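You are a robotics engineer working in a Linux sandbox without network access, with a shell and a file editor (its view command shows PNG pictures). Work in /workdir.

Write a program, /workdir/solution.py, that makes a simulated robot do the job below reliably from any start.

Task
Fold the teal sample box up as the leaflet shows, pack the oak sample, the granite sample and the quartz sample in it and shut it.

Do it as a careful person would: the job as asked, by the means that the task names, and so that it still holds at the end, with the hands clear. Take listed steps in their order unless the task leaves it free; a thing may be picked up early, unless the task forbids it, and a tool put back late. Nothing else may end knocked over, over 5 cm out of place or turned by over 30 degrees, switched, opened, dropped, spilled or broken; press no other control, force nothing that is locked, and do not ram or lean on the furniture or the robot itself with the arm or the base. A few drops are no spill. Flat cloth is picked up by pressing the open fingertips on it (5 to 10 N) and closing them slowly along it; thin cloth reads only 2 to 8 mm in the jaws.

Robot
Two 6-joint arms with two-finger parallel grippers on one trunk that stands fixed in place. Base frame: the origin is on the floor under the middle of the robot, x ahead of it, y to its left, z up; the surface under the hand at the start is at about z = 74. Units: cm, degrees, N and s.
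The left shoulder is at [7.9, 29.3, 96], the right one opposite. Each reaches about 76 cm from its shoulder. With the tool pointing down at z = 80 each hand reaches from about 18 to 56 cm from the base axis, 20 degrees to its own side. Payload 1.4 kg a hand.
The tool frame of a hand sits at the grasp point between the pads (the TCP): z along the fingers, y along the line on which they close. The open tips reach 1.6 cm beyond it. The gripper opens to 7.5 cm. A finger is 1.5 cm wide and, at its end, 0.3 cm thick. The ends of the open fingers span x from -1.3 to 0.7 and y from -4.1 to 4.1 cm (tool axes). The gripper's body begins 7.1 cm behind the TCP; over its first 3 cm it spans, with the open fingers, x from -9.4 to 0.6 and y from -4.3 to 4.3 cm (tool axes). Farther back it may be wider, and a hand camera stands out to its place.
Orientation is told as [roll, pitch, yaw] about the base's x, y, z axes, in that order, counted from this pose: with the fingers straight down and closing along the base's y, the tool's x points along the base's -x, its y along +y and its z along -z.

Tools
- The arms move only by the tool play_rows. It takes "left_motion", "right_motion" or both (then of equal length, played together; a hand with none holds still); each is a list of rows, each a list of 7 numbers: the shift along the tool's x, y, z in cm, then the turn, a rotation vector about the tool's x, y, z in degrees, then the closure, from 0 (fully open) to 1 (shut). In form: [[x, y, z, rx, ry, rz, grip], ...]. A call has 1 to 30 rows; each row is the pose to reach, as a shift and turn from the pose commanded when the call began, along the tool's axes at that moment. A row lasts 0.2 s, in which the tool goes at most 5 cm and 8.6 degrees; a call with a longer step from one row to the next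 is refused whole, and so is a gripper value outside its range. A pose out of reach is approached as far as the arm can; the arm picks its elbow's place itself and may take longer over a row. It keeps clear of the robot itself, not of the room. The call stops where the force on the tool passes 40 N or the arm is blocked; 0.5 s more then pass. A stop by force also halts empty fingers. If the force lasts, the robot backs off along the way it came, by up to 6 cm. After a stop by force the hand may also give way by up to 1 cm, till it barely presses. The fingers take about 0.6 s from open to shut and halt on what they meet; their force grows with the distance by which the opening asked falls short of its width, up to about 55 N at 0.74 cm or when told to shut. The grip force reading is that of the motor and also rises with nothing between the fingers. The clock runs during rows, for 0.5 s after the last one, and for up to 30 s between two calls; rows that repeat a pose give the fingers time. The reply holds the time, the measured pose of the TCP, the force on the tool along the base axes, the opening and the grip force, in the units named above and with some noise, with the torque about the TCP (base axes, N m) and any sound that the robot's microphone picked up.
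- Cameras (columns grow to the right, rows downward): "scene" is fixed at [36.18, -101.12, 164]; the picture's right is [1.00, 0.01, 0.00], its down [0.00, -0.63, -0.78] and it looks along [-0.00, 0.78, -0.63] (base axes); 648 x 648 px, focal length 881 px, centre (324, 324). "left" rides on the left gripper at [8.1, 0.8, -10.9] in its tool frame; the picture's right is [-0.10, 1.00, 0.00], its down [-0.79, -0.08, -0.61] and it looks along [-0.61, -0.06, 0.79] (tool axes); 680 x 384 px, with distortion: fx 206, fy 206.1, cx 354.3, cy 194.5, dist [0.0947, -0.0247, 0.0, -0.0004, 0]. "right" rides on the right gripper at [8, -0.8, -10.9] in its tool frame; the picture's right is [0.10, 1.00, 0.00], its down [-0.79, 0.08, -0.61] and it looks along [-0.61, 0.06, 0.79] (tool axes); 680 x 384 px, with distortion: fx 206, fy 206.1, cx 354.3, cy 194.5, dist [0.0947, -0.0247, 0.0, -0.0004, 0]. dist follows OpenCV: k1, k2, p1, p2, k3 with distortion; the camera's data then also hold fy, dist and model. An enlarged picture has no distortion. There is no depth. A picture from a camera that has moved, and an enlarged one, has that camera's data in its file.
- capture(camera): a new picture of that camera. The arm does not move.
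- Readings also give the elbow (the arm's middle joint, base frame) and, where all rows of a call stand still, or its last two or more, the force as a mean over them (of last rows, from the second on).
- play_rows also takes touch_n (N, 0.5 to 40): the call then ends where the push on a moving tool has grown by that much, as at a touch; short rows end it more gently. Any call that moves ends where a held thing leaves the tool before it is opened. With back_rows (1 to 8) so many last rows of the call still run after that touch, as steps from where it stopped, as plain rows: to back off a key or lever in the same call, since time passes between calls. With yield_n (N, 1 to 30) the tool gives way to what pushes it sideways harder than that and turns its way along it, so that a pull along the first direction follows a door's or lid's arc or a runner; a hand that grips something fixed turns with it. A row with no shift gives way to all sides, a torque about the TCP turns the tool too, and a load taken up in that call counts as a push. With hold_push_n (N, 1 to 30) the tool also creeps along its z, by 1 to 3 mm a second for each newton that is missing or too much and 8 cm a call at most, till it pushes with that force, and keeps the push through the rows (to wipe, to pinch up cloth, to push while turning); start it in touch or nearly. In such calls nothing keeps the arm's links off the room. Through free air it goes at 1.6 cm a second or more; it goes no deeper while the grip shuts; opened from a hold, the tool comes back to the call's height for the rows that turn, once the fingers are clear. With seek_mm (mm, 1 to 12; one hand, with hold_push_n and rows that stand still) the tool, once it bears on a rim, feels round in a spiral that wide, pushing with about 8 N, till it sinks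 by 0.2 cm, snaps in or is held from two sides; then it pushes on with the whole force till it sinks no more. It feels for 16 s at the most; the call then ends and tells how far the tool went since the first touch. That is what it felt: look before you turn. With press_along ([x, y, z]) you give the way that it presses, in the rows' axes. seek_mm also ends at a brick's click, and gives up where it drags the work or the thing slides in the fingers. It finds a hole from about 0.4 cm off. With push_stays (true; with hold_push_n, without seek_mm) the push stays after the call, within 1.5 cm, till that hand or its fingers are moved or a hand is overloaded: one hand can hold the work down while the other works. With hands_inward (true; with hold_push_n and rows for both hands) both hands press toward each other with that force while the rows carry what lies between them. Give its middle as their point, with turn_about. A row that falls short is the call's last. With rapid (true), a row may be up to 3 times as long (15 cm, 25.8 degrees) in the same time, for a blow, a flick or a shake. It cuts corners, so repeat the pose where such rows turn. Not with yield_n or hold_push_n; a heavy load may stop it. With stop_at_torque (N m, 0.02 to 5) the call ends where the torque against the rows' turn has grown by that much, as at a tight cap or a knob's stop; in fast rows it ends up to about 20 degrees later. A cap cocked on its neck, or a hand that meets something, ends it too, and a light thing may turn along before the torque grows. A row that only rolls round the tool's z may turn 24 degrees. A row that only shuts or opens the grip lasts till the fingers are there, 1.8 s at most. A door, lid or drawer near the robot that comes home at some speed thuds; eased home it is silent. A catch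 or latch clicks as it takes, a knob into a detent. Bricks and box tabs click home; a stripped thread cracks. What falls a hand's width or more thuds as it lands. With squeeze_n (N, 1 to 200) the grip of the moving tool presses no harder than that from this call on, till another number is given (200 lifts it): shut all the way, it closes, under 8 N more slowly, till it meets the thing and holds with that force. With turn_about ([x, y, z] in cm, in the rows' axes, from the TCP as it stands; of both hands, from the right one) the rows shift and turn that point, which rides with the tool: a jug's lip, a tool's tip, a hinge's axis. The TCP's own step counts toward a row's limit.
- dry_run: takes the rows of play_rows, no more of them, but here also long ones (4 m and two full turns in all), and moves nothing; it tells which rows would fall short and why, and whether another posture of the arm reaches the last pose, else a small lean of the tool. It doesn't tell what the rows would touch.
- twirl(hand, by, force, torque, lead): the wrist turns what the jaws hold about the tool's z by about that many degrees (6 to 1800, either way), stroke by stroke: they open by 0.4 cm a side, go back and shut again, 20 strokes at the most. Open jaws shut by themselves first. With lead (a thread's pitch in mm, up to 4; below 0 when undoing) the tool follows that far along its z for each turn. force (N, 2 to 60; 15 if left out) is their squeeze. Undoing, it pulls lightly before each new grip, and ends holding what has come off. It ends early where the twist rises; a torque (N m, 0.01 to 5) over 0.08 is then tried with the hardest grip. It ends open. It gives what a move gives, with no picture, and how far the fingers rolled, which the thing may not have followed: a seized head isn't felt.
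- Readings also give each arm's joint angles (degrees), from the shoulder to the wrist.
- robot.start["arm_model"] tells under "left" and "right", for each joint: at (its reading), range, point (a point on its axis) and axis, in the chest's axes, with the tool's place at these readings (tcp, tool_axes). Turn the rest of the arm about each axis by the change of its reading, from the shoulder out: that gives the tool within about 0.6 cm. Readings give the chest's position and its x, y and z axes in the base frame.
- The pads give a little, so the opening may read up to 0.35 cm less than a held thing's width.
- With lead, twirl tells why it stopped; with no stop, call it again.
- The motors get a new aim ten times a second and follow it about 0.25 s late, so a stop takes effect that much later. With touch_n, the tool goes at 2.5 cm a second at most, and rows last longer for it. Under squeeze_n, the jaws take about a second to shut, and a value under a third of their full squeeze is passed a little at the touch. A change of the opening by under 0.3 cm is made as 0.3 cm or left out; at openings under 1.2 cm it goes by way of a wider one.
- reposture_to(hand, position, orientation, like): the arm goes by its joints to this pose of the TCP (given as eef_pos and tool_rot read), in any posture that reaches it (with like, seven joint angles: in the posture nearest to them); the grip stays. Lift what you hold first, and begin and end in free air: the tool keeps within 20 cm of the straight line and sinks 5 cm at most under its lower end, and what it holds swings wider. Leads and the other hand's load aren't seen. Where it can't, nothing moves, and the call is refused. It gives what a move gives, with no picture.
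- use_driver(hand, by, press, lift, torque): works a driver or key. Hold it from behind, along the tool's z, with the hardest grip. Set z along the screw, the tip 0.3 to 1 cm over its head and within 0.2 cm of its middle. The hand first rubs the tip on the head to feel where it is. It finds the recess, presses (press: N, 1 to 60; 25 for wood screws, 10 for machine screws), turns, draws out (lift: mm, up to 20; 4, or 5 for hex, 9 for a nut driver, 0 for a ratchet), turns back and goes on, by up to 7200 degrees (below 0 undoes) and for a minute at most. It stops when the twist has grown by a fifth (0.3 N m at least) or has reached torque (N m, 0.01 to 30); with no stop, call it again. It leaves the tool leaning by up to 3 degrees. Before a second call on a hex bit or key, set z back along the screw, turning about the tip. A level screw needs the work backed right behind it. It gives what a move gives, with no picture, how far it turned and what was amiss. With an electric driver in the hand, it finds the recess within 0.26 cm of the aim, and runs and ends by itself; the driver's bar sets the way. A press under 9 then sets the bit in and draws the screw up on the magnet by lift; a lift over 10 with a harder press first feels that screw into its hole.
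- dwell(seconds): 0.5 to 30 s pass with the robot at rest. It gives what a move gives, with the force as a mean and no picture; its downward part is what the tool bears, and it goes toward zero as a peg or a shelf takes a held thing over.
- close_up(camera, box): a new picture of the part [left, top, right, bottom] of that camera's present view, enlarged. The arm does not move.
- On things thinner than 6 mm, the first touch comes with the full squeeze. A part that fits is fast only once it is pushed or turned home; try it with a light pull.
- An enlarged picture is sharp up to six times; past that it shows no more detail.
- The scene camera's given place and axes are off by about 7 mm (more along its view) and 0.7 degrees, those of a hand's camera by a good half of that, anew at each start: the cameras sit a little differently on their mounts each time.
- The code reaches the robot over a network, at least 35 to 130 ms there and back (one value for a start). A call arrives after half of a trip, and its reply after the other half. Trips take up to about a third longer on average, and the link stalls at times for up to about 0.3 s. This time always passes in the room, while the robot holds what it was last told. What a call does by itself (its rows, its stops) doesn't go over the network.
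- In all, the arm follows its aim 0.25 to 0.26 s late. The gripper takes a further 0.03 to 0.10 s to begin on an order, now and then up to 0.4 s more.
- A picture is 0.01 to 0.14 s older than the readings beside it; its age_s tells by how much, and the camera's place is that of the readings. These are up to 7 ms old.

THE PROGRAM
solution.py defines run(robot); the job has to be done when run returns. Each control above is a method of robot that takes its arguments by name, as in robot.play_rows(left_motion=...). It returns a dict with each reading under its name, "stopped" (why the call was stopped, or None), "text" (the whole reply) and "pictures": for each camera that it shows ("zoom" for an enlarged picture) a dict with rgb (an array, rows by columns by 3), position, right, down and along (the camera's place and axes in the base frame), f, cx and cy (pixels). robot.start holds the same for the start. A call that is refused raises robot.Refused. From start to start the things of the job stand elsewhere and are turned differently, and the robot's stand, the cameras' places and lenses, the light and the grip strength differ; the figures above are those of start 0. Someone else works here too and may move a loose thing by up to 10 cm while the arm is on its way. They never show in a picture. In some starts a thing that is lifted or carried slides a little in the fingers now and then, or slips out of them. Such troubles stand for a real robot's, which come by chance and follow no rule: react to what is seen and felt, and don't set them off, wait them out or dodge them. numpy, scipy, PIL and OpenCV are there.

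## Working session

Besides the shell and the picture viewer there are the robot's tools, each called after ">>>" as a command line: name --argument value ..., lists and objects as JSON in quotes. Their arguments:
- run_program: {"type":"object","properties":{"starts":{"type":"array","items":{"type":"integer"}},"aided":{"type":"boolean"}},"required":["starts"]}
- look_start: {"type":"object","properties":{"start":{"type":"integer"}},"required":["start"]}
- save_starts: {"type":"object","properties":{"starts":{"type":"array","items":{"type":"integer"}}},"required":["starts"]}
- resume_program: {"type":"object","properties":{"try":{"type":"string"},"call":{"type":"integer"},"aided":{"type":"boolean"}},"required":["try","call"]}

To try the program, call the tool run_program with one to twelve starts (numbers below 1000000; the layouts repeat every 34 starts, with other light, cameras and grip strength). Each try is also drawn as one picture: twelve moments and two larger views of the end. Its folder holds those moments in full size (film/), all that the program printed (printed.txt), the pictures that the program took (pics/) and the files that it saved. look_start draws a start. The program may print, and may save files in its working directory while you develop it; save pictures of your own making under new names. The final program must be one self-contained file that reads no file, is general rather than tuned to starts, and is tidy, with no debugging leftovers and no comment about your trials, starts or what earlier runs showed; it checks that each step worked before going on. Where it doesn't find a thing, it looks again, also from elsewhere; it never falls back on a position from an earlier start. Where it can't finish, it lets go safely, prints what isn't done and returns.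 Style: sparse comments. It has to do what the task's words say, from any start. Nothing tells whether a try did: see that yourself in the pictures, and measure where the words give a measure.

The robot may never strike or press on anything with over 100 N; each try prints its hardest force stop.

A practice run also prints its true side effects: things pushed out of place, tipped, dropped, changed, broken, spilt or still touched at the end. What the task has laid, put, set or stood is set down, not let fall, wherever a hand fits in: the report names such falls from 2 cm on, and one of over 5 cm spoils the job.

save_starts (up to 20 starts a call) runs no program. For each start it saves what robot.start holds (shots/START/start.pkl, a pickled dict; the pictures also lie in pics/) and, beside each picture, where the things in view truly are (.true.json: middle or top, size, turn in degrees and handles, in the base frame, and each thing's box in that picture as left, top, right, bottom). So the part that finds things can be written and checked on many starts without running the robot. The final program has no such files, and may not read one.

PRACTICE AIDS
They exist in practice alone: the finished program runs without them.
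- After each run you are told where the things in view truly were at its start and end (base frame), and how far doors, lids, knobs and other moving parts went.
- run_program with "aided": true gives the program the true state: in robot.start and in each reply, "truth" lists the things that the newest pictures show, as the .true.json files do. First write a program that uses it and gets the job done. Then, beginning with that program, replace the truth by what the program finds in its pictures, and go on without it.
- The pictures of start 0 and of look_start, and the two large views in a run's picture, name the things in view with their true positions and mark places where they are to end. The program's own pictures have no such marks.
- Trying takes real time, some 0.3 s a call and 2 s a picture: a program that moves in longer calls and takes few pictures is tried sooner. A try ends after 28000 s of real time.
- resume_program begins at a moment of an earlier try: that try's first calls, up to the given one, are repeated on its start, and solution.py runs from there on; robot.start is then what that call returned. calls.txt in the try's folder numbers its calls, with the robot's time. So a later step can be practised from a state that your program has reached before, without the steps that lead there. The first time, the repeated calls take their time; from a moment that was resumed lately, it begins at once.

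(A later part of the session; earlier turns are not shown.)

```bash
cd /workdir && wc -l *.py && cat core.py box.py
```

```text
   56 ak.py
  176 arms.py
  127 box.py
  230 core.py
   41 dev.py
  175 job.py
   32 kin.py
    5 lib.py
   59 mock.py
  263 moves.py
  145 packing.py
   43 rig.py
  107 room.py
  178 sight.py
   10 solution.py
  160 survey.py
 1807 total
import re
from functools import partial

import cv2
import numpy as np
from scipy.ndimage import gaussian_filter1d
from scipy.optimize import minimize
from scipy.spatial.transform import Rotation

X, Y, Z = np.eye(3)
DOWN = np.diag([-1., 1., -1.])
TABLE = 74.0


class Trouble(Exception):
    pass


def dot(a, b):
    return (a * b).sum(-1)


def norm(a):
    return np.linalg.norm(a, axis=-1)


def apply(R, v):
    return (R @ np.asarray(v, float)[..., None])[..., 0]


def sind(a):
    return np.sin(np.radians(a))


def cosd(a):
    return np.cos(np.radians(a))


def turn(axis, degrees=1):
    w = np.asarray(axis, float) * np.asarray(degrees, float)[..., None]
    return Rotation.from_rotvec(w.reshape(-1, 3), degrees=True).as_matrix().reshape(w.shape + (3,))


def rotvec(R):
    return Rotation.from_matrix(R).as_rotvec(degrees=True)


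def heading(degrees):
    return np.stack([cosd(degrees), sind(degrees), 0. * np.asarray(degrees)], -1)


def bearing(v):
    return np.degrees(np.arctan2(v[..., 1], v[..., 0]))


def wrap(degrees):
    return (degrees + 180) % 360 - 180


def grid(*ranges):
    return np.stack(np.meshgrid(*ranges, indexing='ij'), -1).reshape(-1, len(ranges)).astype(float)


# ---- The arms

LINKS = 2.0, 26.4, 25.22, 7.35
WRIST = np.array([-4.4, 0, -16.63])
Q_MIN = np.array([-140, -88, 0, -74, -88, -118])
Q_MAX = np.array([140, 118, 161, 101.5, 88, 118])
STIFFNESS = np.radians([8000, 8000, 8000, 1000, 1000, 1000.])
TIP = np.array([0, 0, 1.6])


def row_of_balls(a, b, count, radius):
    return np.c_[np.linspace(a, b, count), np.full(count, radius)]


FINGER = np.vstack([row_of_balls([.05, .15, 1.1], [-.1, 1, -5], 5, .55), row_of_balls([-1.2, .25, .25], [-3.4, .5, -2.1], 3, .5),
                    row_of_balls([-4.8, .7, -3.3], [-8.5, 1, -5.3], 3, .55)])
BODY = np.vstack([row_of_balls([-1.2, s, -8.6], [-7.6, s, -8.6], 3, .7) for s in (3.26, -3.26)]
                 + [row_of_balls([-4.4, 0, -10], [-4.4, 0, -17], 3, .8), row_of_balls([10.4, 0, -8.6], [1, 0, -12.5], 4, .75)])
RADII = np.r_[FINGER[:, 3], FINGER[:, 3], BODY[:, 3], 3.7, 3.8, 5, [3.3] * 6]
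ALL = np.ones(len(RADII), bool)
BULK = ~np.isin(np.arange(len(RADII)), [i + first for i in (0, 1, 2, 5) for first in (0, len(FINGER))])
OUTLINE = np.array([[x, side * (.22 + .2 * h), -h] for h in np.arange(0, 4.4, .25) for x in (.65, -.6 - .93 * h) for side in (1, -1)])


class Linkage:
    def __init__(self, shoulder):
        self.shoulder = np.array(shoulder, float)

    def inverse(self, p, R):
        """Joint angles for tool poses; a negative elbow angle means out of reach."""
        off, upper, fore, short = LINKS
        w = p + R @ WRIST - self.shoulder
        a = bearing(w)
        out, side, z = heading(a), heading(a + 90), R[..., 2]
        t = np.arctan2(dot(z, out), z[..., 2]) % (2 * np.pi)
        axis = np.cross(out * np.sin(t)[..., None] + Z * np.cos(t)[..., None], side)
        r, h = dot(w, out) - short * np.sin(t) - off, w[..., 2] - short * np.cos(t)
        c = (r * r + h * h - upper ** 2 - fore ** 2) / (2 * upper * fore)
        b = np.arccos(np.clip(c, -1, 1))
        s = np.arctan2(r, h) - np.arctan2(fore * np.sin(b), upper + fore * np.cos(b))
        return np.degrees(np.stack([np.radians(a), s, b - np.maximum(c - 1, 0), t - s - b, -np.arcsin(np.clip(dot(z, side), -1, 1)),
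                                    np.arctan2(dot(R[..., 1], axis), -dot(R[..., 0], axis))], -1))

    def chain(self, q):
        """Tool position and rotation, and the joints' points and axes."""
        off, upper, fore, short = LINKS
        out, side = heading(q[..., 0]), heading(q[..., 0] + 90)
        pitch = np.cumsum(q[..., 1:4], -1)[..., None]
        d = out[..., None, :] * sind(pitch) + Z * cosd(pitch)
        root = self.shoulder + off * out
        elbow = root + upper * d[..., 0, :]
        bend = elbow + fore * d[..., 1, :]
        wrist = bend + short * d[..., 2, :]
        axis = np.cross(d[..., 2, :], side)
        z = d[..., 2, :] * cosd(q[..., 4:5]) - side * sind(q[..., 4:5])
        w, c, s = np.cross(z, axis), cosd(q[..., 5:]), sind(q[..., 5:])
        R = np.stack([-axis * c - w * s, axis * s - w * c, z], -1)
        points = np.stack([self.shoulder + 0 * out, root, elbow, bend, wrist, wrist], -2)
        return wrist - R @ WRIST, R, points, np.stack([Z + 0 * out, side, side, side, -axis, z], -2)

    def forward(self, q):
        return self.chain(q)[:2]

    def reach(self, point, R, on_tool=TIP):
        return self.inverse(point - apply(R, on_tool), R)

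    def give(self, q, point, force, torque=0):
        """How far the soft joints yield while the hand exerts a force at a point."""
        _, _, points, axes = self.chain(q)
        moment = np.cross(np.asarray(point)[..., None, :] - points, np.asarray(force, float)[..., None, :])
        return dot(moment + torque, axes) / STIFFNESS

    def loaded(self, q, point, force):
        """The command that exerts the force at q, or as much of it as will not count as a blocked arm."""
        give = self.give(q, point, force)
        (p, R), (ahead, turned) = self.forward(q), self.forward(q + give)
        spin = np.degrees(np.arccos(np.clip(((R * turned).sum((-1, -2)) - 1) / 2, -1, 1)))
        return q + give / np.maximum(np.maximum(norm(ahead - p) / 13.5, spin / 28), 1)[..., None]

    def balls(self, q, grip):
        p, R, points, axes = self.chain(q)
        finger = FINGER[:, :3] + 3.75 * (1 - grip) * Y
        on_tool = np.vstack([finger, finger * [1, -1, 1], BODY[:, :3]])
        elbow, bend, wrist = (points[..., i, :] for i in (2, 3, 4))
        arm = [wrist - 6.37 * axes[..., 4, :], wrist - 1.69 * axes[..., 4, :], bend]
        arm += [elbow + (bend - elbow) * s for s in np.linspace(0, .85, 6)]
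        return np.concatenate([p[..., None, :] + on_tool @ np.swapaxes(R, -1, -2), np.stack(arm, -2)], -2)


def camera_pose(picture):
    axes = np.c_[picture['right'], picture['down'], picture['along']]
    return np.array(picture['position'], float), Rotation.from_matrix(axes).as_matrix()


class Arm(Linkage):
    """An arm as it truly stands; `nominal` is the arm that the motors read and are told."""

    def __init__(self, name, start):
        self.name, self.side = name, 1 if name == 'left' else -1
        self.nominal = Linkage([6, 30 * self.side, 96])
        self.errors = np.zeros(15)
        self.read(start)
        (p, R), (at, axes) = self.nominal.forward(self.reading), camera_pose(start['pictures'][name])
        self.mount = (at - p) @ R, R.T @ axes
        self.order, self.grip, self.unsure = self.reading, float(np.clip(1 - self.width / 7.5, 0, 1)), False
        self.home = self.nominal.inverse(np.array([31, 30 * self.side, 98.]), DOWN)

    offset = property(lambda self: self.errors[:6])
    shoulder = property(lambda self: self.nominal.shoulder + self.errors[6:9])
    now = property(lambda self: self.reading + self.offset)
    q = property(lambda self: self.order + self.offset)
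    parked = property(lambda self: self.home + self.offset)
    aside = property(lambda self: self.parked + [40 * self.side, 0, 0, 0, 0, 0])

    def read(self, reply):
        value = lambda key: reply[f'{self.name}_{key}']
        R = Rotation.from_euler('xyz', value('tool_rot'), degrees=True).as_matrix() @ DOWN
        self.reading = self.nominal.inverse(np.array(value('eef_pos')), R)
        self.force = np.array(reply.get(self.name + '_mean force', value('wrist_force')))
        self.torque, self.width, self.joints = np.array(value('ft_torque')), value('gripper_width'), value('joint angles')

    def at(self, q):
        return np.allclose(self.q, q)

    def tip(self, on_tool=TIP, q=None):
        p, R = self.forward(self.now if q is None else q)
        return p + apply(R, on_tool)

    def lens(self):
        """The camera's pose on the tool."""
        return self.mount[0] + self.errors[9:12], turn(self.errors[12:]) @ self.mount[1]

    def told(self, q, grip):
        return self.nominal.balls(q - self.offset, grip)

    def slack(self, q):
        room = np.minimum(q - self.offset - Q_MIN, Q_MAX - q + self.offset)
        room[..., 2] = (room[..., 2] - 12) / 2
        return room.min(-1)

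    def raised(self, q, height):
        p, R = self.forward(q)
        for back in (0, 2, 4, 7):
            for rise in (height, .7 * height):
                up = self.inverse(p + Z * rise - back * heading(q[0]), R)
                if self.slack(up) > 0:
                    return up
        return q


def trunk_gap(B):
    return (np.hypot(np.maximum(B[..., 0] - 19.87, 0), np.maximum(np.abs(B[..., 2] - 83.9) - 4.25, 0)) - RADII + .67).min(-1)


def arm_gap(A, B):
    """Least gap between each set of balls in A and all the sets in B."""
    B, radii = B.reshape(-1, 3), np.tile(RADII, B.size // 3 // len(RADII))
    square = dot(A, A)[..., None] + dot(B, B) - 2 * A @ B.T
    return ((np.sqrt(np.maximum(square, 0)) - radii).min(-1) - RADII).min(-1)


def room_gap(B, slabs):
    gap = (B[..., 2] - TABLE - RADII)[..., BULK].min(-1)
    for centre, axes, size, which in slabs:
        d = np.abs((B[..., which, :] - centre[..., None, :]) @ axes) - size
        gap = np.minimum(gap, (norm(np.maximum(d, 0)) + np.minimum(d.max(-1), 0) - RADII[which]).min(-1))
    return gap
from core import *

# ---- The box: u runs to its right, v toward its lid

CARD = 0.3
# name: parent, middle of the crease and outward heading on the flat blank, length, half the extent along the crease
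PANELS = {
    'floor': (None, (0, -8.15), 90, 16.3, 9.65),
    'left side': ('floor', (-9.65, 0), 180, 4.95, 7.81),
    'right side': ('floor', (9.65, 0), 0, 4.95, 7.81),
    'left front ear': ('left side', (-12.2, -7.81), -90, 6.05, 2.22),
    'right front ear': ('right side', (12.2, -7.81), -90, 6.05, 2.22),
    'left back ear': ('left side', (-12.2, 7.81), 90, 5.65, 2.22),
    'right back ear': ('right side', (12.2, 7.81), 90, 5.65, 2.22),
    'front wall': ('floor', (0, -8.15), -90, 4.92, 9.8),
    'wall top': ('front wall', (0, -13.07), -90, .68, 9.4),
    'inner wall': ('wall top', (0, -13.75), -90, 4.8, 9.3),
    'back wall': ('floor', (0, 8.15), 90, 4.91, 9.65),
    'lid': ('back wall', (0, 13.06), 90, 15.29, 9.21),
    'left wing': ('lid', (-9.21, 21), 180, 4.05, 6.5),
    'right wing': ('lid', (9.21, 21), 0, 4.05, 6.5),
    'flap': ('lid', (0, 28.35), 90, 4.05, 8.4),
}
HINGES = list(PANELS)[1:]
# Convex pieces of the blank's right half
PIECES = [
    ('floor', [(9.65, -8.15), (9.65, 8.15)]),
    ('front wall', [(9.8, -13.07), (9.8, -8.15)]),
    ('wall top', [(9.42, -13.75), (9.42, -13.07)]),
    ('inner wall', [(9.15, -18.55), (9.42, -13.75)]),
    ('back wall', [(9.68, 8.15), (9.68, 13.06)]),
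    ('lid', [(9.21, 13.06), (9.21, 28.35)]),
    ('flap', [(8.68, 28.35), (7.5, 32.4)]),
    ('inner wall', [(3.85, -18.87), (6.85, -18.87), (7.15, -18.55), (3.55, -18.55)]),
    ('right side', [(9.65, -7.81), (14.6, -7.81), (14.6, 7.81), (9.65, 7.81)]),
    ('right front ear', [(10, -13.87), (13.5, -13.87), (14.43, -11.8), (14.43, -7.81), (10, -7.81)]),
    ('right back ear', [(10, 7.81), (14.43, 7.81), (14.43, 11.4), (13.5, 13.45), (10, 13.45)]),
    ('right wing', [(9.21, 13.62), (10.6, 14.2), (11.8, 15.45), (12.7, 16.9), (13.27, 18.1), (13.27, 26.1), (9.21, 27.75)]),
    ('slot', [(3.55, -7.68), (7.15, -7.68), (7.15, -7.32), (3.55, -7.32)]),
]


def lineage(name):
    return [] if name == 'floor' else [name] + lineage(PANELS[name][0])


class Piece:
    """A prism of card, with points along its cut edges."""

    def __init__(self, name, corners):
        self.teal = name != 'slot'
        self.name, half = name if self.teal else 'floor', CARD / 2 + .01 * (not self.teal)
        a = self.corners = np.c_[corners, np.zeros(len(corners))]
        b = np.roll(a, -1, 0)
        along = (b - a) / norm(b - a)[:, None]
        self.sides, self.middles = np.cross(along, Z), (a + b) / 2
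        self.normals, self.offsets = np.vstack([Z, -Z, self.sides]), np.r_[half, half, dot(self.sides, a)]
        counts = np.ceil(norm(b - a) / .6).astype(int)
        rim = np.concatenate([p + np.outer(np.arange(.5, n) / n, q - p) for p, q, n in zip(a, b, counts)])
        self.rim, self.along = np.r_[rim + half * Z, rim - half * Z], np.tile(np.repeat(along, counts, 0), (2, 1))

    def join(self, pieces):
        def covered(points):
            return self.teal & np.any([(points @ p.normals.T < p.offsets).all(-1) for p in pieces if p.teal], 0)
        cut = ~covered(self.rim * [1, 1, 0] + .05 * np.cross(self.along, Z))
        self.rim, self.along = self.rim[cut], self.along[cut]
        self.colours = np.r_[self.teal, self.teal, covered(self.middles + .05 * self.sides)]


def cut_blank():
    pieces = []
    for name, corners in PIECES:
        twin = [(-u, v) for u, v in corners[::-1]]
        if len(corners) == 2:
            pieces.append(Piece(name, corners + twin))
        else:
            pieces += [Piece(name, corners), Piece(name.replace('right', 'left'), twin)]
    for piece in pieces:
        piece.join(pieces)
    return pieces


BLANK = cut_blank()


class Box:
    def __init__(self, pose, angle=()):
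        self.pose, self.angle = np.array(pose, float), {**dict.fromkeys(HINGES, 0.), **dict(angle)}
        self.frames = {'floor': (turn(Z, self.pose[2]), np.array([*self.pose[:2], TABLE + CARD / 2]))}

    def folded(self, angle):
        return Box(self.pose, {**self.angle, **angle})

    def moved(self, pose):
        return Box(pose, self.angle)

    def frame(self, name):
        """Rotation and shift that carry a panel from the flat blank to the room."""
        if name not in self.frames:
            parent, middle, out = PANELS[name][:3]
            (R, t), fold, middle = self.frame(parent), turn(heading(out - 90), self.angle[name]), np.array([*middle, 0])
            self.frames[name] = R @ fold, t + apply(R, middle - fold @ middle)
        return self.frames[name]

    def point(self, name, u, v, w=0):
        R, t = self.frame(name)
        return t + apply(R, np.stack(np.broadcast_arrays(u, v, w), -1))

    def crease(self, name):
        """Middle of a panel's crease, its axis, and the parent's outward direction and inner normal."""
        parent, middle, out = PANELS[name][:3]
        R, t = self.frame(parent)
        return t + R @ [*middle, 0], R @ heading(out - 90), R @ heading(out), R[:, 2]

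    def corners(self, names=PANELS):
        return np.concatenate([self.point(p.name, *p.corners.T) for p in BLANK if p.name in names])

    def slabs(self, touched=(), spared=()):
        """The panels that stand up, each with the balls of the arm that must keep off it."""
        found = []
        for name, (_, middle, out, length, half) in PANELS.items():
            R, t = self.frame(name)
            centre = t + apply(R, [*middle, 0] + heading(out) * length / 2)
            axes, size = R @ turn(Z, out), np.array([length / 2, half, CARD / 2])
            if name not in spared and np.max(centre[..., 2] + np.abs(axes[..., 2, :]) @ size) > TABLE + .6:
                found.append((centre, axes, size, BULK if name in touched else ALL))
        return found
```

```bash
cd /workdir && cat moves.py
```

```text
from survey import *

# ---- Folding. Each move is a generator: it plans for a given box, yields its margin, and acts when resumed.

SPOTS = {'side': (-6, -3, 0, 3, 6), 'wall': (-2, 0, 2), 'wing': (-2, 0, 2), 'flap': (-5, 0, 5)}
SPRING = {'side': .6, 'ear': .18, 'wing': .4, 'flap': .5}
HOLDING, SWEEPING, STIRRING = leaning([0, 15, 30, 42], 30), leaning([0, 8, 16, 24]), leaning([0, 12, 22], 15)
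ROLLED = [dict(zip(('front wall', 'wall top', 'inner wall'), angles)) for angles in
          [*grid(range(0, 100, 15), (0, 25), range(0, 130, 20)), *((90, top, 180 - top) for top in (45, 60, 75, 90))]]


def kind(name):
    return name.split()[-1]


def hanging_on(name):
    return [other for other in HINGES if name in lineage(other)]


def across_jaws(out, pitches):
    """Upright tool rotations whose jaws close along `out`, either way round."""
    return np.concatenate([turn(out, pitches) @ turn(Z, bearing(out) + yaw) @ DOWN for yaw in (-90, 90)])


def crease_moment(name, angle, start):
    """N cm: the card is springy at first and then gives."""
    return SPRING[kind(name)] * np.maximum(np.minimum(angle - start, 16 + .365 * (angle - 16)), 0)


def arc(out, up, angle):
    """The directions along a panel and off its outer face."""
    return np.outer(cosd(angle), out) + np.outer(sind(angle), up), np.outer(sind(angle), out) - np.outer(cosd(angle), up)


def any_angle(name, low=-48, high=126):
    return [{name: angle} for angle in range(low, high, 4)]


class Folder(Surveyor):
    def with_holder(self, box, strokes, spots, pull, force, slabs):
        """The best stroke and a place where the other hand can hold the card down meanwhile, with their margin."""
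        found = -np.inf, -1, None, None
        for stroke in sorted((s for s in strokes if s.margin > -.5), key=lambda s: -s.score):
            arm, middle = stroke.arm, stroke.points[len(stroke.points) // 2]
            costs = np.abs((spots - middle) @ np.cross(pull, Z)) / 15
            for cost, spot in sorted(zip(costs, spots), key=lambda c: c[0]):
                if stroke.score + 2 - cost < found[0] + .3 or spot[0] < self.edge + 2 or (spot - middle)[1] * arm.side > 5:
                    continue
                holder = Stroke(arm.other, HOLDING, [spot], -Z * force, cost=(tilt_of(HOLDING) / 30) ** 2 + cost, slabs=slabs, avoid=stroke.swept)
                if stroke.score + holder.score > found[0] and route(arm, arm.parked, stroke.q[0], self.slabs(box), 1, np.r_[holder.swept])[0] > 0:
                    found = stroke.score + holder.score, min(stroke.margin, holder.margin), stroke, holder
        return found[1:]

    def land(self, arm, q, grip=1, near=.25, sink=.5, check=False, **options):
        """Brings a hand down on the card or the table without skidding."""
        above = arm.raised(q, 1.5)
        self.go(arm, above, grip, **{'squeeze_n': 200, **options})
        if check:
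            self.confirm(arm)
        self.settle(arm, above, 2 * near)
        close = arm.raised(q, .5)
        self.must({arm: [arm.q + close - above]}, speed=1)
        self.settle(arm, close, near)
        self.must({arm: [arm.q + arm.raised(q, -sink) - close]}, speed=1)

    def hold(self, holder):
        self.land(holder.arm, holder.q[0], near=.5, check=True)
        self.must({holder.arm: holder.command}, speed=1.5)
        self.tell(holder.arm, 'hold', holder.points[0])  #dev

    def must(self, paths, *grip, **options):
        if not self.play(paths, *grip, **options):
            raise Trouble('a move was cut short')

    def release(self, arm, height=3, grip=None):
        """Takes the load off a hand, opens it if asked, and lifts it."""
        self.play({arm: [arm.now]}, rest=0)
        if grip is not None:
            self.jaws(arm, grip)
        self.play({arm: [arm.raised(arm.q, height)]}, speed=2, rest=0)

    def crease(self, box, name, top=50, squeeze=22, push=27):
        """Starts a fold: one finger holds the card down behind the crease while the other lifts the cut edge."""
        middle, axis, out, _ = box.crease(name)
        length, fold = PANELS[name][3], np.linspace(0, top, 6)
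        span = lambda lever: np.c_[lever + length * cosd(fold), length * sind(fold)]
        lever, pitches = 6.95 - length, np.arange(-25, 26, 5.)
        forces = -Z * push - np.outer([7, 7, 6, 4, 2, 0], out)
        R = turn(axis, bearing(span(lever))) @ across_jaws(out, pitches)[:, None]
        inner = np.sign(R[:, :1, :, 1] @ -out)[..., None] * Y * 3.3 + TIP
        spots = [middle + axis * s - out * lever + Z * CARD / 2 for s in SPOTS[kind(name)]]
        spots = [p for p in spots if min(p[0], p[0] + 7.7 * out[0]) > self.edge + 1]
        if not spots:
            yield -1
        stroke = best(Stroke(arm, R, [spot] * 6, forces, inner, .1, np.tile(np.abs(pitches), 2) / 25 + norm(spot - middle) / 12, self.slabs(box))
                      for arm in self.arms for spot in spots)
        yield stroke.margin
        self.stirred = [any_angle(name, 0, 60)]
        arm, spot, R = stroke.arm, stroke.points[0], turn(axis, -2.3) @ stroke.R[0]
        finger = lambda width: np.array([-np.clip(R[2, 0] * 8, -.6, .6), np.sign(R[:, 1] @ -out) * (width / 2 + .1), TIP[2]])
        q = arm.reach(spot, R, finger(7.5))
        self.land(arm, q, 0, .15, check=True, squeeze_n=squeeze)
        self.tell(arm, 'landed', arm.tip(finger(7.5)) - spot)  #dev
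        self.must({arm: [arm.loaded(q, spot + out * 1.6, forces[0] * Z)]}, speed=1)
        self.tell(arm, 'press', arm.tip(finger(7.5)) - spot, arm.tip(finger(7.5) * [1, -1, 1]) - spot - out * 7.7, 'cop', (100*arm.torque+np.cross(Z*1.6,arm.force)) @ axis / max(arm.force[2], 1))  #dev
        self.bear(arm, arm.tip(finger(7.5)) + out * 1.6, forces[0])
        self.tell(arm, 'bear', arm.tip(finger(7.5)) - spot, arm.tip(finger(7.5) * [1, -1, 1]) - spot - out * 7.7, 'cop', (100*arm.torque+np.cross(Z*1.6,arm.force)) @ axis / max(arm.force[2], 1))  #dev
        self.jaws(arm, 1, 8, squeeze_n=squeeze)
        self.tell(arm, 'clamp', self.reply[arm.name + '_grasp_force'])  #dev
        if arm.width < length + .6:
            raise Trouble('the finger slid over the edge')
        spot, R, span = arm.tip(finger(arm.width)), arm.forward(arm.now)[1], span(arm.width - length)
        q = arm.reach(spot, turn(axis, bearing(span)) @ R, np.array([finger(width) for width in norm(span)]))
        self.play({arm: arm.loaded(q, spot, forces)[1:]}, rest=1)
        self.tell(arm, 'rolled')  #dev
        self.release(arm, 4, 0)

    def sweep(self, box, name, top, dwell=0):
        """Bends a started fold far over with one finger, so that it springs back to about upright."""
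        middle, axis, out, up = box.crease(name)
        length, start = PANELS[name][3], box.angle[name]
        angle = np.array([start, *[a for a in range(30, 165, 15) if start + 5 < a < top - 5], top])
        (along, face), overlap = arc(out, up, angle), np.interp(angle, [45, 90, 120, 150], [.9, 1.6, 1.6, 1])
        radius = length - overlap
        tips = np.where((angle < 90)[:, None], along * length - np.outer(overlap, up) + out * .5, along * radius[:, None] + face * .45)
        tips[:, 2] = np.maximum(tips[:, 2] * (angle != start if start < 55 else 1), -.1)
        slope = np.interp(angle, [0, 60, 90, 120, 150, 180], [10, 10, -10, -50, -78, -90])
        moment = crease_moment(name, angle, start) * np.interp(angle, [120, 150, 160], [1, 1.8, 2.8] if kind(name) == 'side' else [1, 1.2, 1.5])
        forces = (moment / np.where(angle < 90, length, radius) / sind(angle + slope))[:, None] * arc(-out, up, slope)[0]
        tips, forces, angle = np.r_[tips[:1] + out * 1.3, tips], np.r_[[0 * Z], forces], np.r_[start, angle]
        lean = -np.degrees(np.arcsin(SWEEPING[:, :, 2] @ out))
        usable = (SWEEPING[:, :, 0] @ out < .25) & (lean > -3)
        R, cost, slabs = SWEEPING[usable], np.abs(lean[usable] - 14) / 20, self.slabs(box.folded({name: angle}), hanging_on(name))
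        strokes = [Stroke(arm, R, middle + axis * s + tips, forces, cost=cost + tilt_of(R) / 50 + abs(s) / 10, slabs=slabs)
                   for arm in self.arms for s in SPOTS[kind(name)]]
        parent = PANELS[name][0]
        spots = box.point(parent, *grid((-6, -2, 2, 6), (-4, 0, 4) if parent == 'floor' else (10.5, 15, 19, 23)).T, CARD / 2)
        spots = spots[(spots - middle) @ out < -length - 3]
        margin, stroke, holder = self.with_holder(box, strokes, spots, out, 19, self.slabs(box) + box.folded({name: top}).slabs())
        yield margin
        self.stirred = [any_angle(name, 0)] + [any_angle(ear) for ear in hanging_on(name)[1:]]
        arm = stroke.arm
        self.hold(holder)
        self.land(arm, stroke.q[0], near=.35, sink=.2)
        self.tell(arm, 'down', stroke.points[0])  #dev
        self.must({arm: stroke.command[1:]}, speed=1.5, rest=5)
        self.tell(arm, 'swept', stroke.points[-1], -forces[-1])  #dev
        if dwell:
            self.take(self.robot.dwell(seconds=dwell))
        back = [arm.raised(q, .5) for q in stroke.q[angle >= 100][::-1]]
        self.play({arm: back + [arm.raised(back[-1], 4)]}, speed=2, rest=0)
        self.release(holder.arm)

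    def tuck_ear(self, box, name, top, dwell=0):
        """Pushes an ear round its upright crease and well past the corner."""
        middle, axis, out, up = box.crease(name)
        start, radius = box.angle[name], 4.
        angle = np.r_[start, np.linspace(start, top, 8)]
        along, face = arc(out, up, angle)
        tips = middle + along * radius + face * np.r_[1.35, [.15] * 8][:, None]
        tips[:, 2] = TABLE + 1.6
        forces = -face * (crease_moment(name, angle, start) * np.interp(angle, [130, 160], [1, 2]) / radius)[:, None]
        R = np.concatenate([STIRRING[:, None] @ turn(Z, -np.sign(axis[2]) * share * (angle - start)) for share in (0, .25, .5)])
        proud = bulge(R, -face, 3.2)
        # A push high up would tip the side inward and wedge the ear against the floor.
        high = (proud - bulge(R, -face, .3))[:, (angle > -12) & (angle < 55)].max(-1, initial=0)
        R, proud, high = (a[(proud.max(-1) < 2.3) & (high < .3)] for a in (R, proud, high))
        strokes = [Stroke(arm, R, tips + face * proud[..., None], forces, cost=tilt_of(R[:, 0]) / 40 + proud.mean(-1) + 3 * high,
                          slabs=self.slabs(box, spared=[name])) for arm in self.arms]
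        spots = box.point('floor', *grid((-4, 0, 4), (3, 7, 11) if 'front' in name else (-3, 1)).T, CARD / 2)
        margin, stroke, holder = self.with_holder(box, strokes, spots, out, 16, self.slabs(box))
        yield margin
        self.stirred = [any_angle(name)]
        arm = stroke.arm
        self.hold(holder)
        self.go(arm, stroke.q[0], 1, squeeze_n=200)
        self.settle(arm, stroke.q[0], .4)
        for i in range(1, len(angle) * self.slow):  #dev
            self.must({arm: stroke.command[i:i + 1]}, speed=1.5); self.tell(arm, 'at %d' % angle[i], stroke.points[i]); self.peek(name, 7)  #dev
        self.must({arm: stroke.command[1 + self.slow * (len(angle) - 2):]}, speed=1.5)
        self.tell(arm, 'swept', stroke.points[-1], -forces[-1])  #dev
        if dwell:
            self.take(self.robot.dwell(seconds=dwell))
        back = stroke.q[angle > 65][::-1]
        self.play({arm: [*back, arm.raised(back[-1], 5)]}, speed=2, rest=0)
        self.release(holder.arm)

    def slide(self, box, name, goal=None, angle=None):
        """Takes a raised panel between the fingers, which sets it to their angle, and slides the box to a new pose."""
        lift, goal = (0, box.pose) if goal is None else (.7, goal)
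        angle = angle or max(box.angle[name], 50)
        half = max(PANELS[name][3] * sind(abs(angle - box.angle[name])) + .5, 1.9)
        radius, grip = max(2.2, ((half + .3) * cosd(angle) + .2) / sind(angle)), 1 - half / 3.75
        pitches, poses = np.arange(-30, 31, 10.), np.linspace(box.pose, goal, 5)[[0, 0, 1, 2, 3, 4, 4]]
        middle, axis, out, up = box.moved([0, 0, 0]).crease(name)
        R = turn(Z, poses[:, 2]) @ (turn(axis, angle - 90) @ across_jaws(out, pitches))[:, None]
        tips = middle + np.outer(radius + np.r_[3.3, [0] * 5, 3.3], arc(out, up, angle)[0]) + np.outer([0, 0, 1, 1, 1, .3, 0], Z * lift)
        slabs = self.slabs(box, spared=PANELS)
        near = [(placed(centre[None], poses)[:, 0], turn(Z, poses[:, 2]) @ axes, size, which)
                for centre, axes, size, which in box.moved([0, 0, 0]).slabs(spared=[name])]
        stroke = best(Stroke(arm, R, placed((tips + axis * s)[:, None], poses)[:, 0], grip=grip, slabs=slabs + near,
                             cost=np.tile(np.abs(pitches), 2) / 30 + abs(s) / 15) for arm in self.arms for s in SPOTS[kind(name)])
        yield stroke.margin
        self.stirred = [any_angle(name, 0)]
        arm, q = stroke.arm, stroke.q
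        self.go(arm, q[0], grip, squeeze_n=20)
        self.settle(arm, q[0])
        self.confirm(arm)
        self.must({arm: [q[1]]}, speed=1.5)
        self.jaws(arm, 1, 6)
        self.tell(arm, 'grip', stroke.points[1])  #dev
        self.box = box.moved(goal)
        self.must({arm: q[2:6]}, speed=2, spin=4)
        self.settle(arm, q[5], .4)
        self.jaws(arm, grip)
        self.play({arm: [q[6]]}, speed=2, rest=0)

    def roll(self, box):
        """Raises the front wall by its far edge, rolls the inner wall over the ears, and pinches the two together."""
        middle, axis, out, up = box.crease('front wall')
        # The pushing finger's place and force (outward, upward), the opening and the lean
        way = np.array([[12, -.1, 0, 0, 0, 35], [9.2, 0, -1, 0, 0, 35], [8.7, 2.6, -1, 1.2, 0, 35], [7.1, 5.3, -2, .8, 0, 35],
                        [4.9, 7.3, -2.5, -.3, 0, 35], [4.9, 7.3, -2.5, -.3, 6, 35], [2.1, 8.4, -2.8, -1.5, 6, 35],
                        [-1.2, 8, -2.7, -2.8, 6, 35], [-3.3, 6.8, -2.4, -3.8, 6, 35], [-4.1, 5.1, -2, -5, 6, 35],
                        [-4, 4, -1.5, -6, 5.4, 35], [-3.2, 3, -1, -8, 3.8, 20], [-2.5, 2.4, -.5, -10, 2.6, 5],
                        [-2.2, 2.2, 0, -10, 2.3, 0], [-.9, 2, 0, -6, 0, 0]])
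        pitches, grips = np.arange(-30, 31, 10.), 1 - way[:, 4] / 7.5
        R = turn(axis, -way[:, 5]) @ across_jaws(out, pitches)[:, None]
        pusher = np.sign(R[..., 1] @ -out)[..., None] * Y * np.maximum(way[:, 4], way[:, 5] < 1)[:, None] / 2 + TIP
        slabs = self.slabs(box, spared=hanging_on('front wall') + ['left front ear', 'right front ear'])
        strokes = [Stroke(arm, R, middle + way[:, :2] @ [out, up], way[:, 2:4] @ [out, up], pusher, .3, np.tile(np.abs(pitches), 2) / 20, slabs)
                   for arm in self.arms]
        margin, stroke, holder = self.with_holder(box, strokes, box.point('floor', *grid((-4, 0, 4), (6, 11)).T, CARD / 2), out, 16, self.slabs(box))
        yield margin
        self.stirred = [ROLLED, any_angle('front wall', 0), any_angle('inner wall', 0, 160)]
        arm = stroke.arm
        self.hold(holder)
        self.land(arm, stroke.q[0], near=.35, sink=.2)
        for a, b in ((1, 5), (5, 6), (6, 10), (10, 12), (12, 14), (14, 15)):
            self.must({arm: stroke.command[a:b]}, grips[a:b], speed=1, spin=3, rest=2 + 5 * (b == 15))
            self.tell(arm, 'roll %d' % b, arm.tip(pusher[stroke.choice, b - 1]) - stroke.points[b - 1]); self.peek()  #dev
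        self.release(holder.arm)
        self.release(arm, 7, .1)

    def latch(self, box):
        """Presses the doubled front wall down until its tabs click into the floor."""
        _, axis, out, _ = box.crease('front wall')
        rolls, spots = np.arange(-20, 21, 10.), box.point('floor', np.array([0, -3, 3]), -7.8, 5.2)
        R = np.concatenate([turn(out, rolls) @ turn(Z, bearing(out) + yaw) @ DOWN for yaw in (0, 180)])
        slabs = self.slabs(box, hanging_on('front wall'), ['left front ear', 'right front ear'])
        stroke = best(Stroke(arm, R, [spot], -Z * 30, cost=np.tile(np.abs(rolls), 2) / 20 + norm(spot - spots[0]) / 6, slabs=slabs)
                      for arm in self.arms for spot in spots)
        yield stroke.margin
        self.stirred = [ROLLED]
        arm, q, spot = stroke.arm, stroke.q[0], stroke.points[0]
        self.land(arm, arm.raised(q, .2), near=.12, check=True)
        for force in (12, 20, 26, 31):
            self.must({arm: [arm.loaded(q, spot, -Z * force)]}, speed=1)
            self.tell(arm, 'latch', spot)  #dev
            self.latched |= 'click' in (self.reply.get('heard') or '')
            if self.latched and force > 20 or arm.tip()[2] < spot[2] - 1.5:
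                break
        self.release(arm)
```

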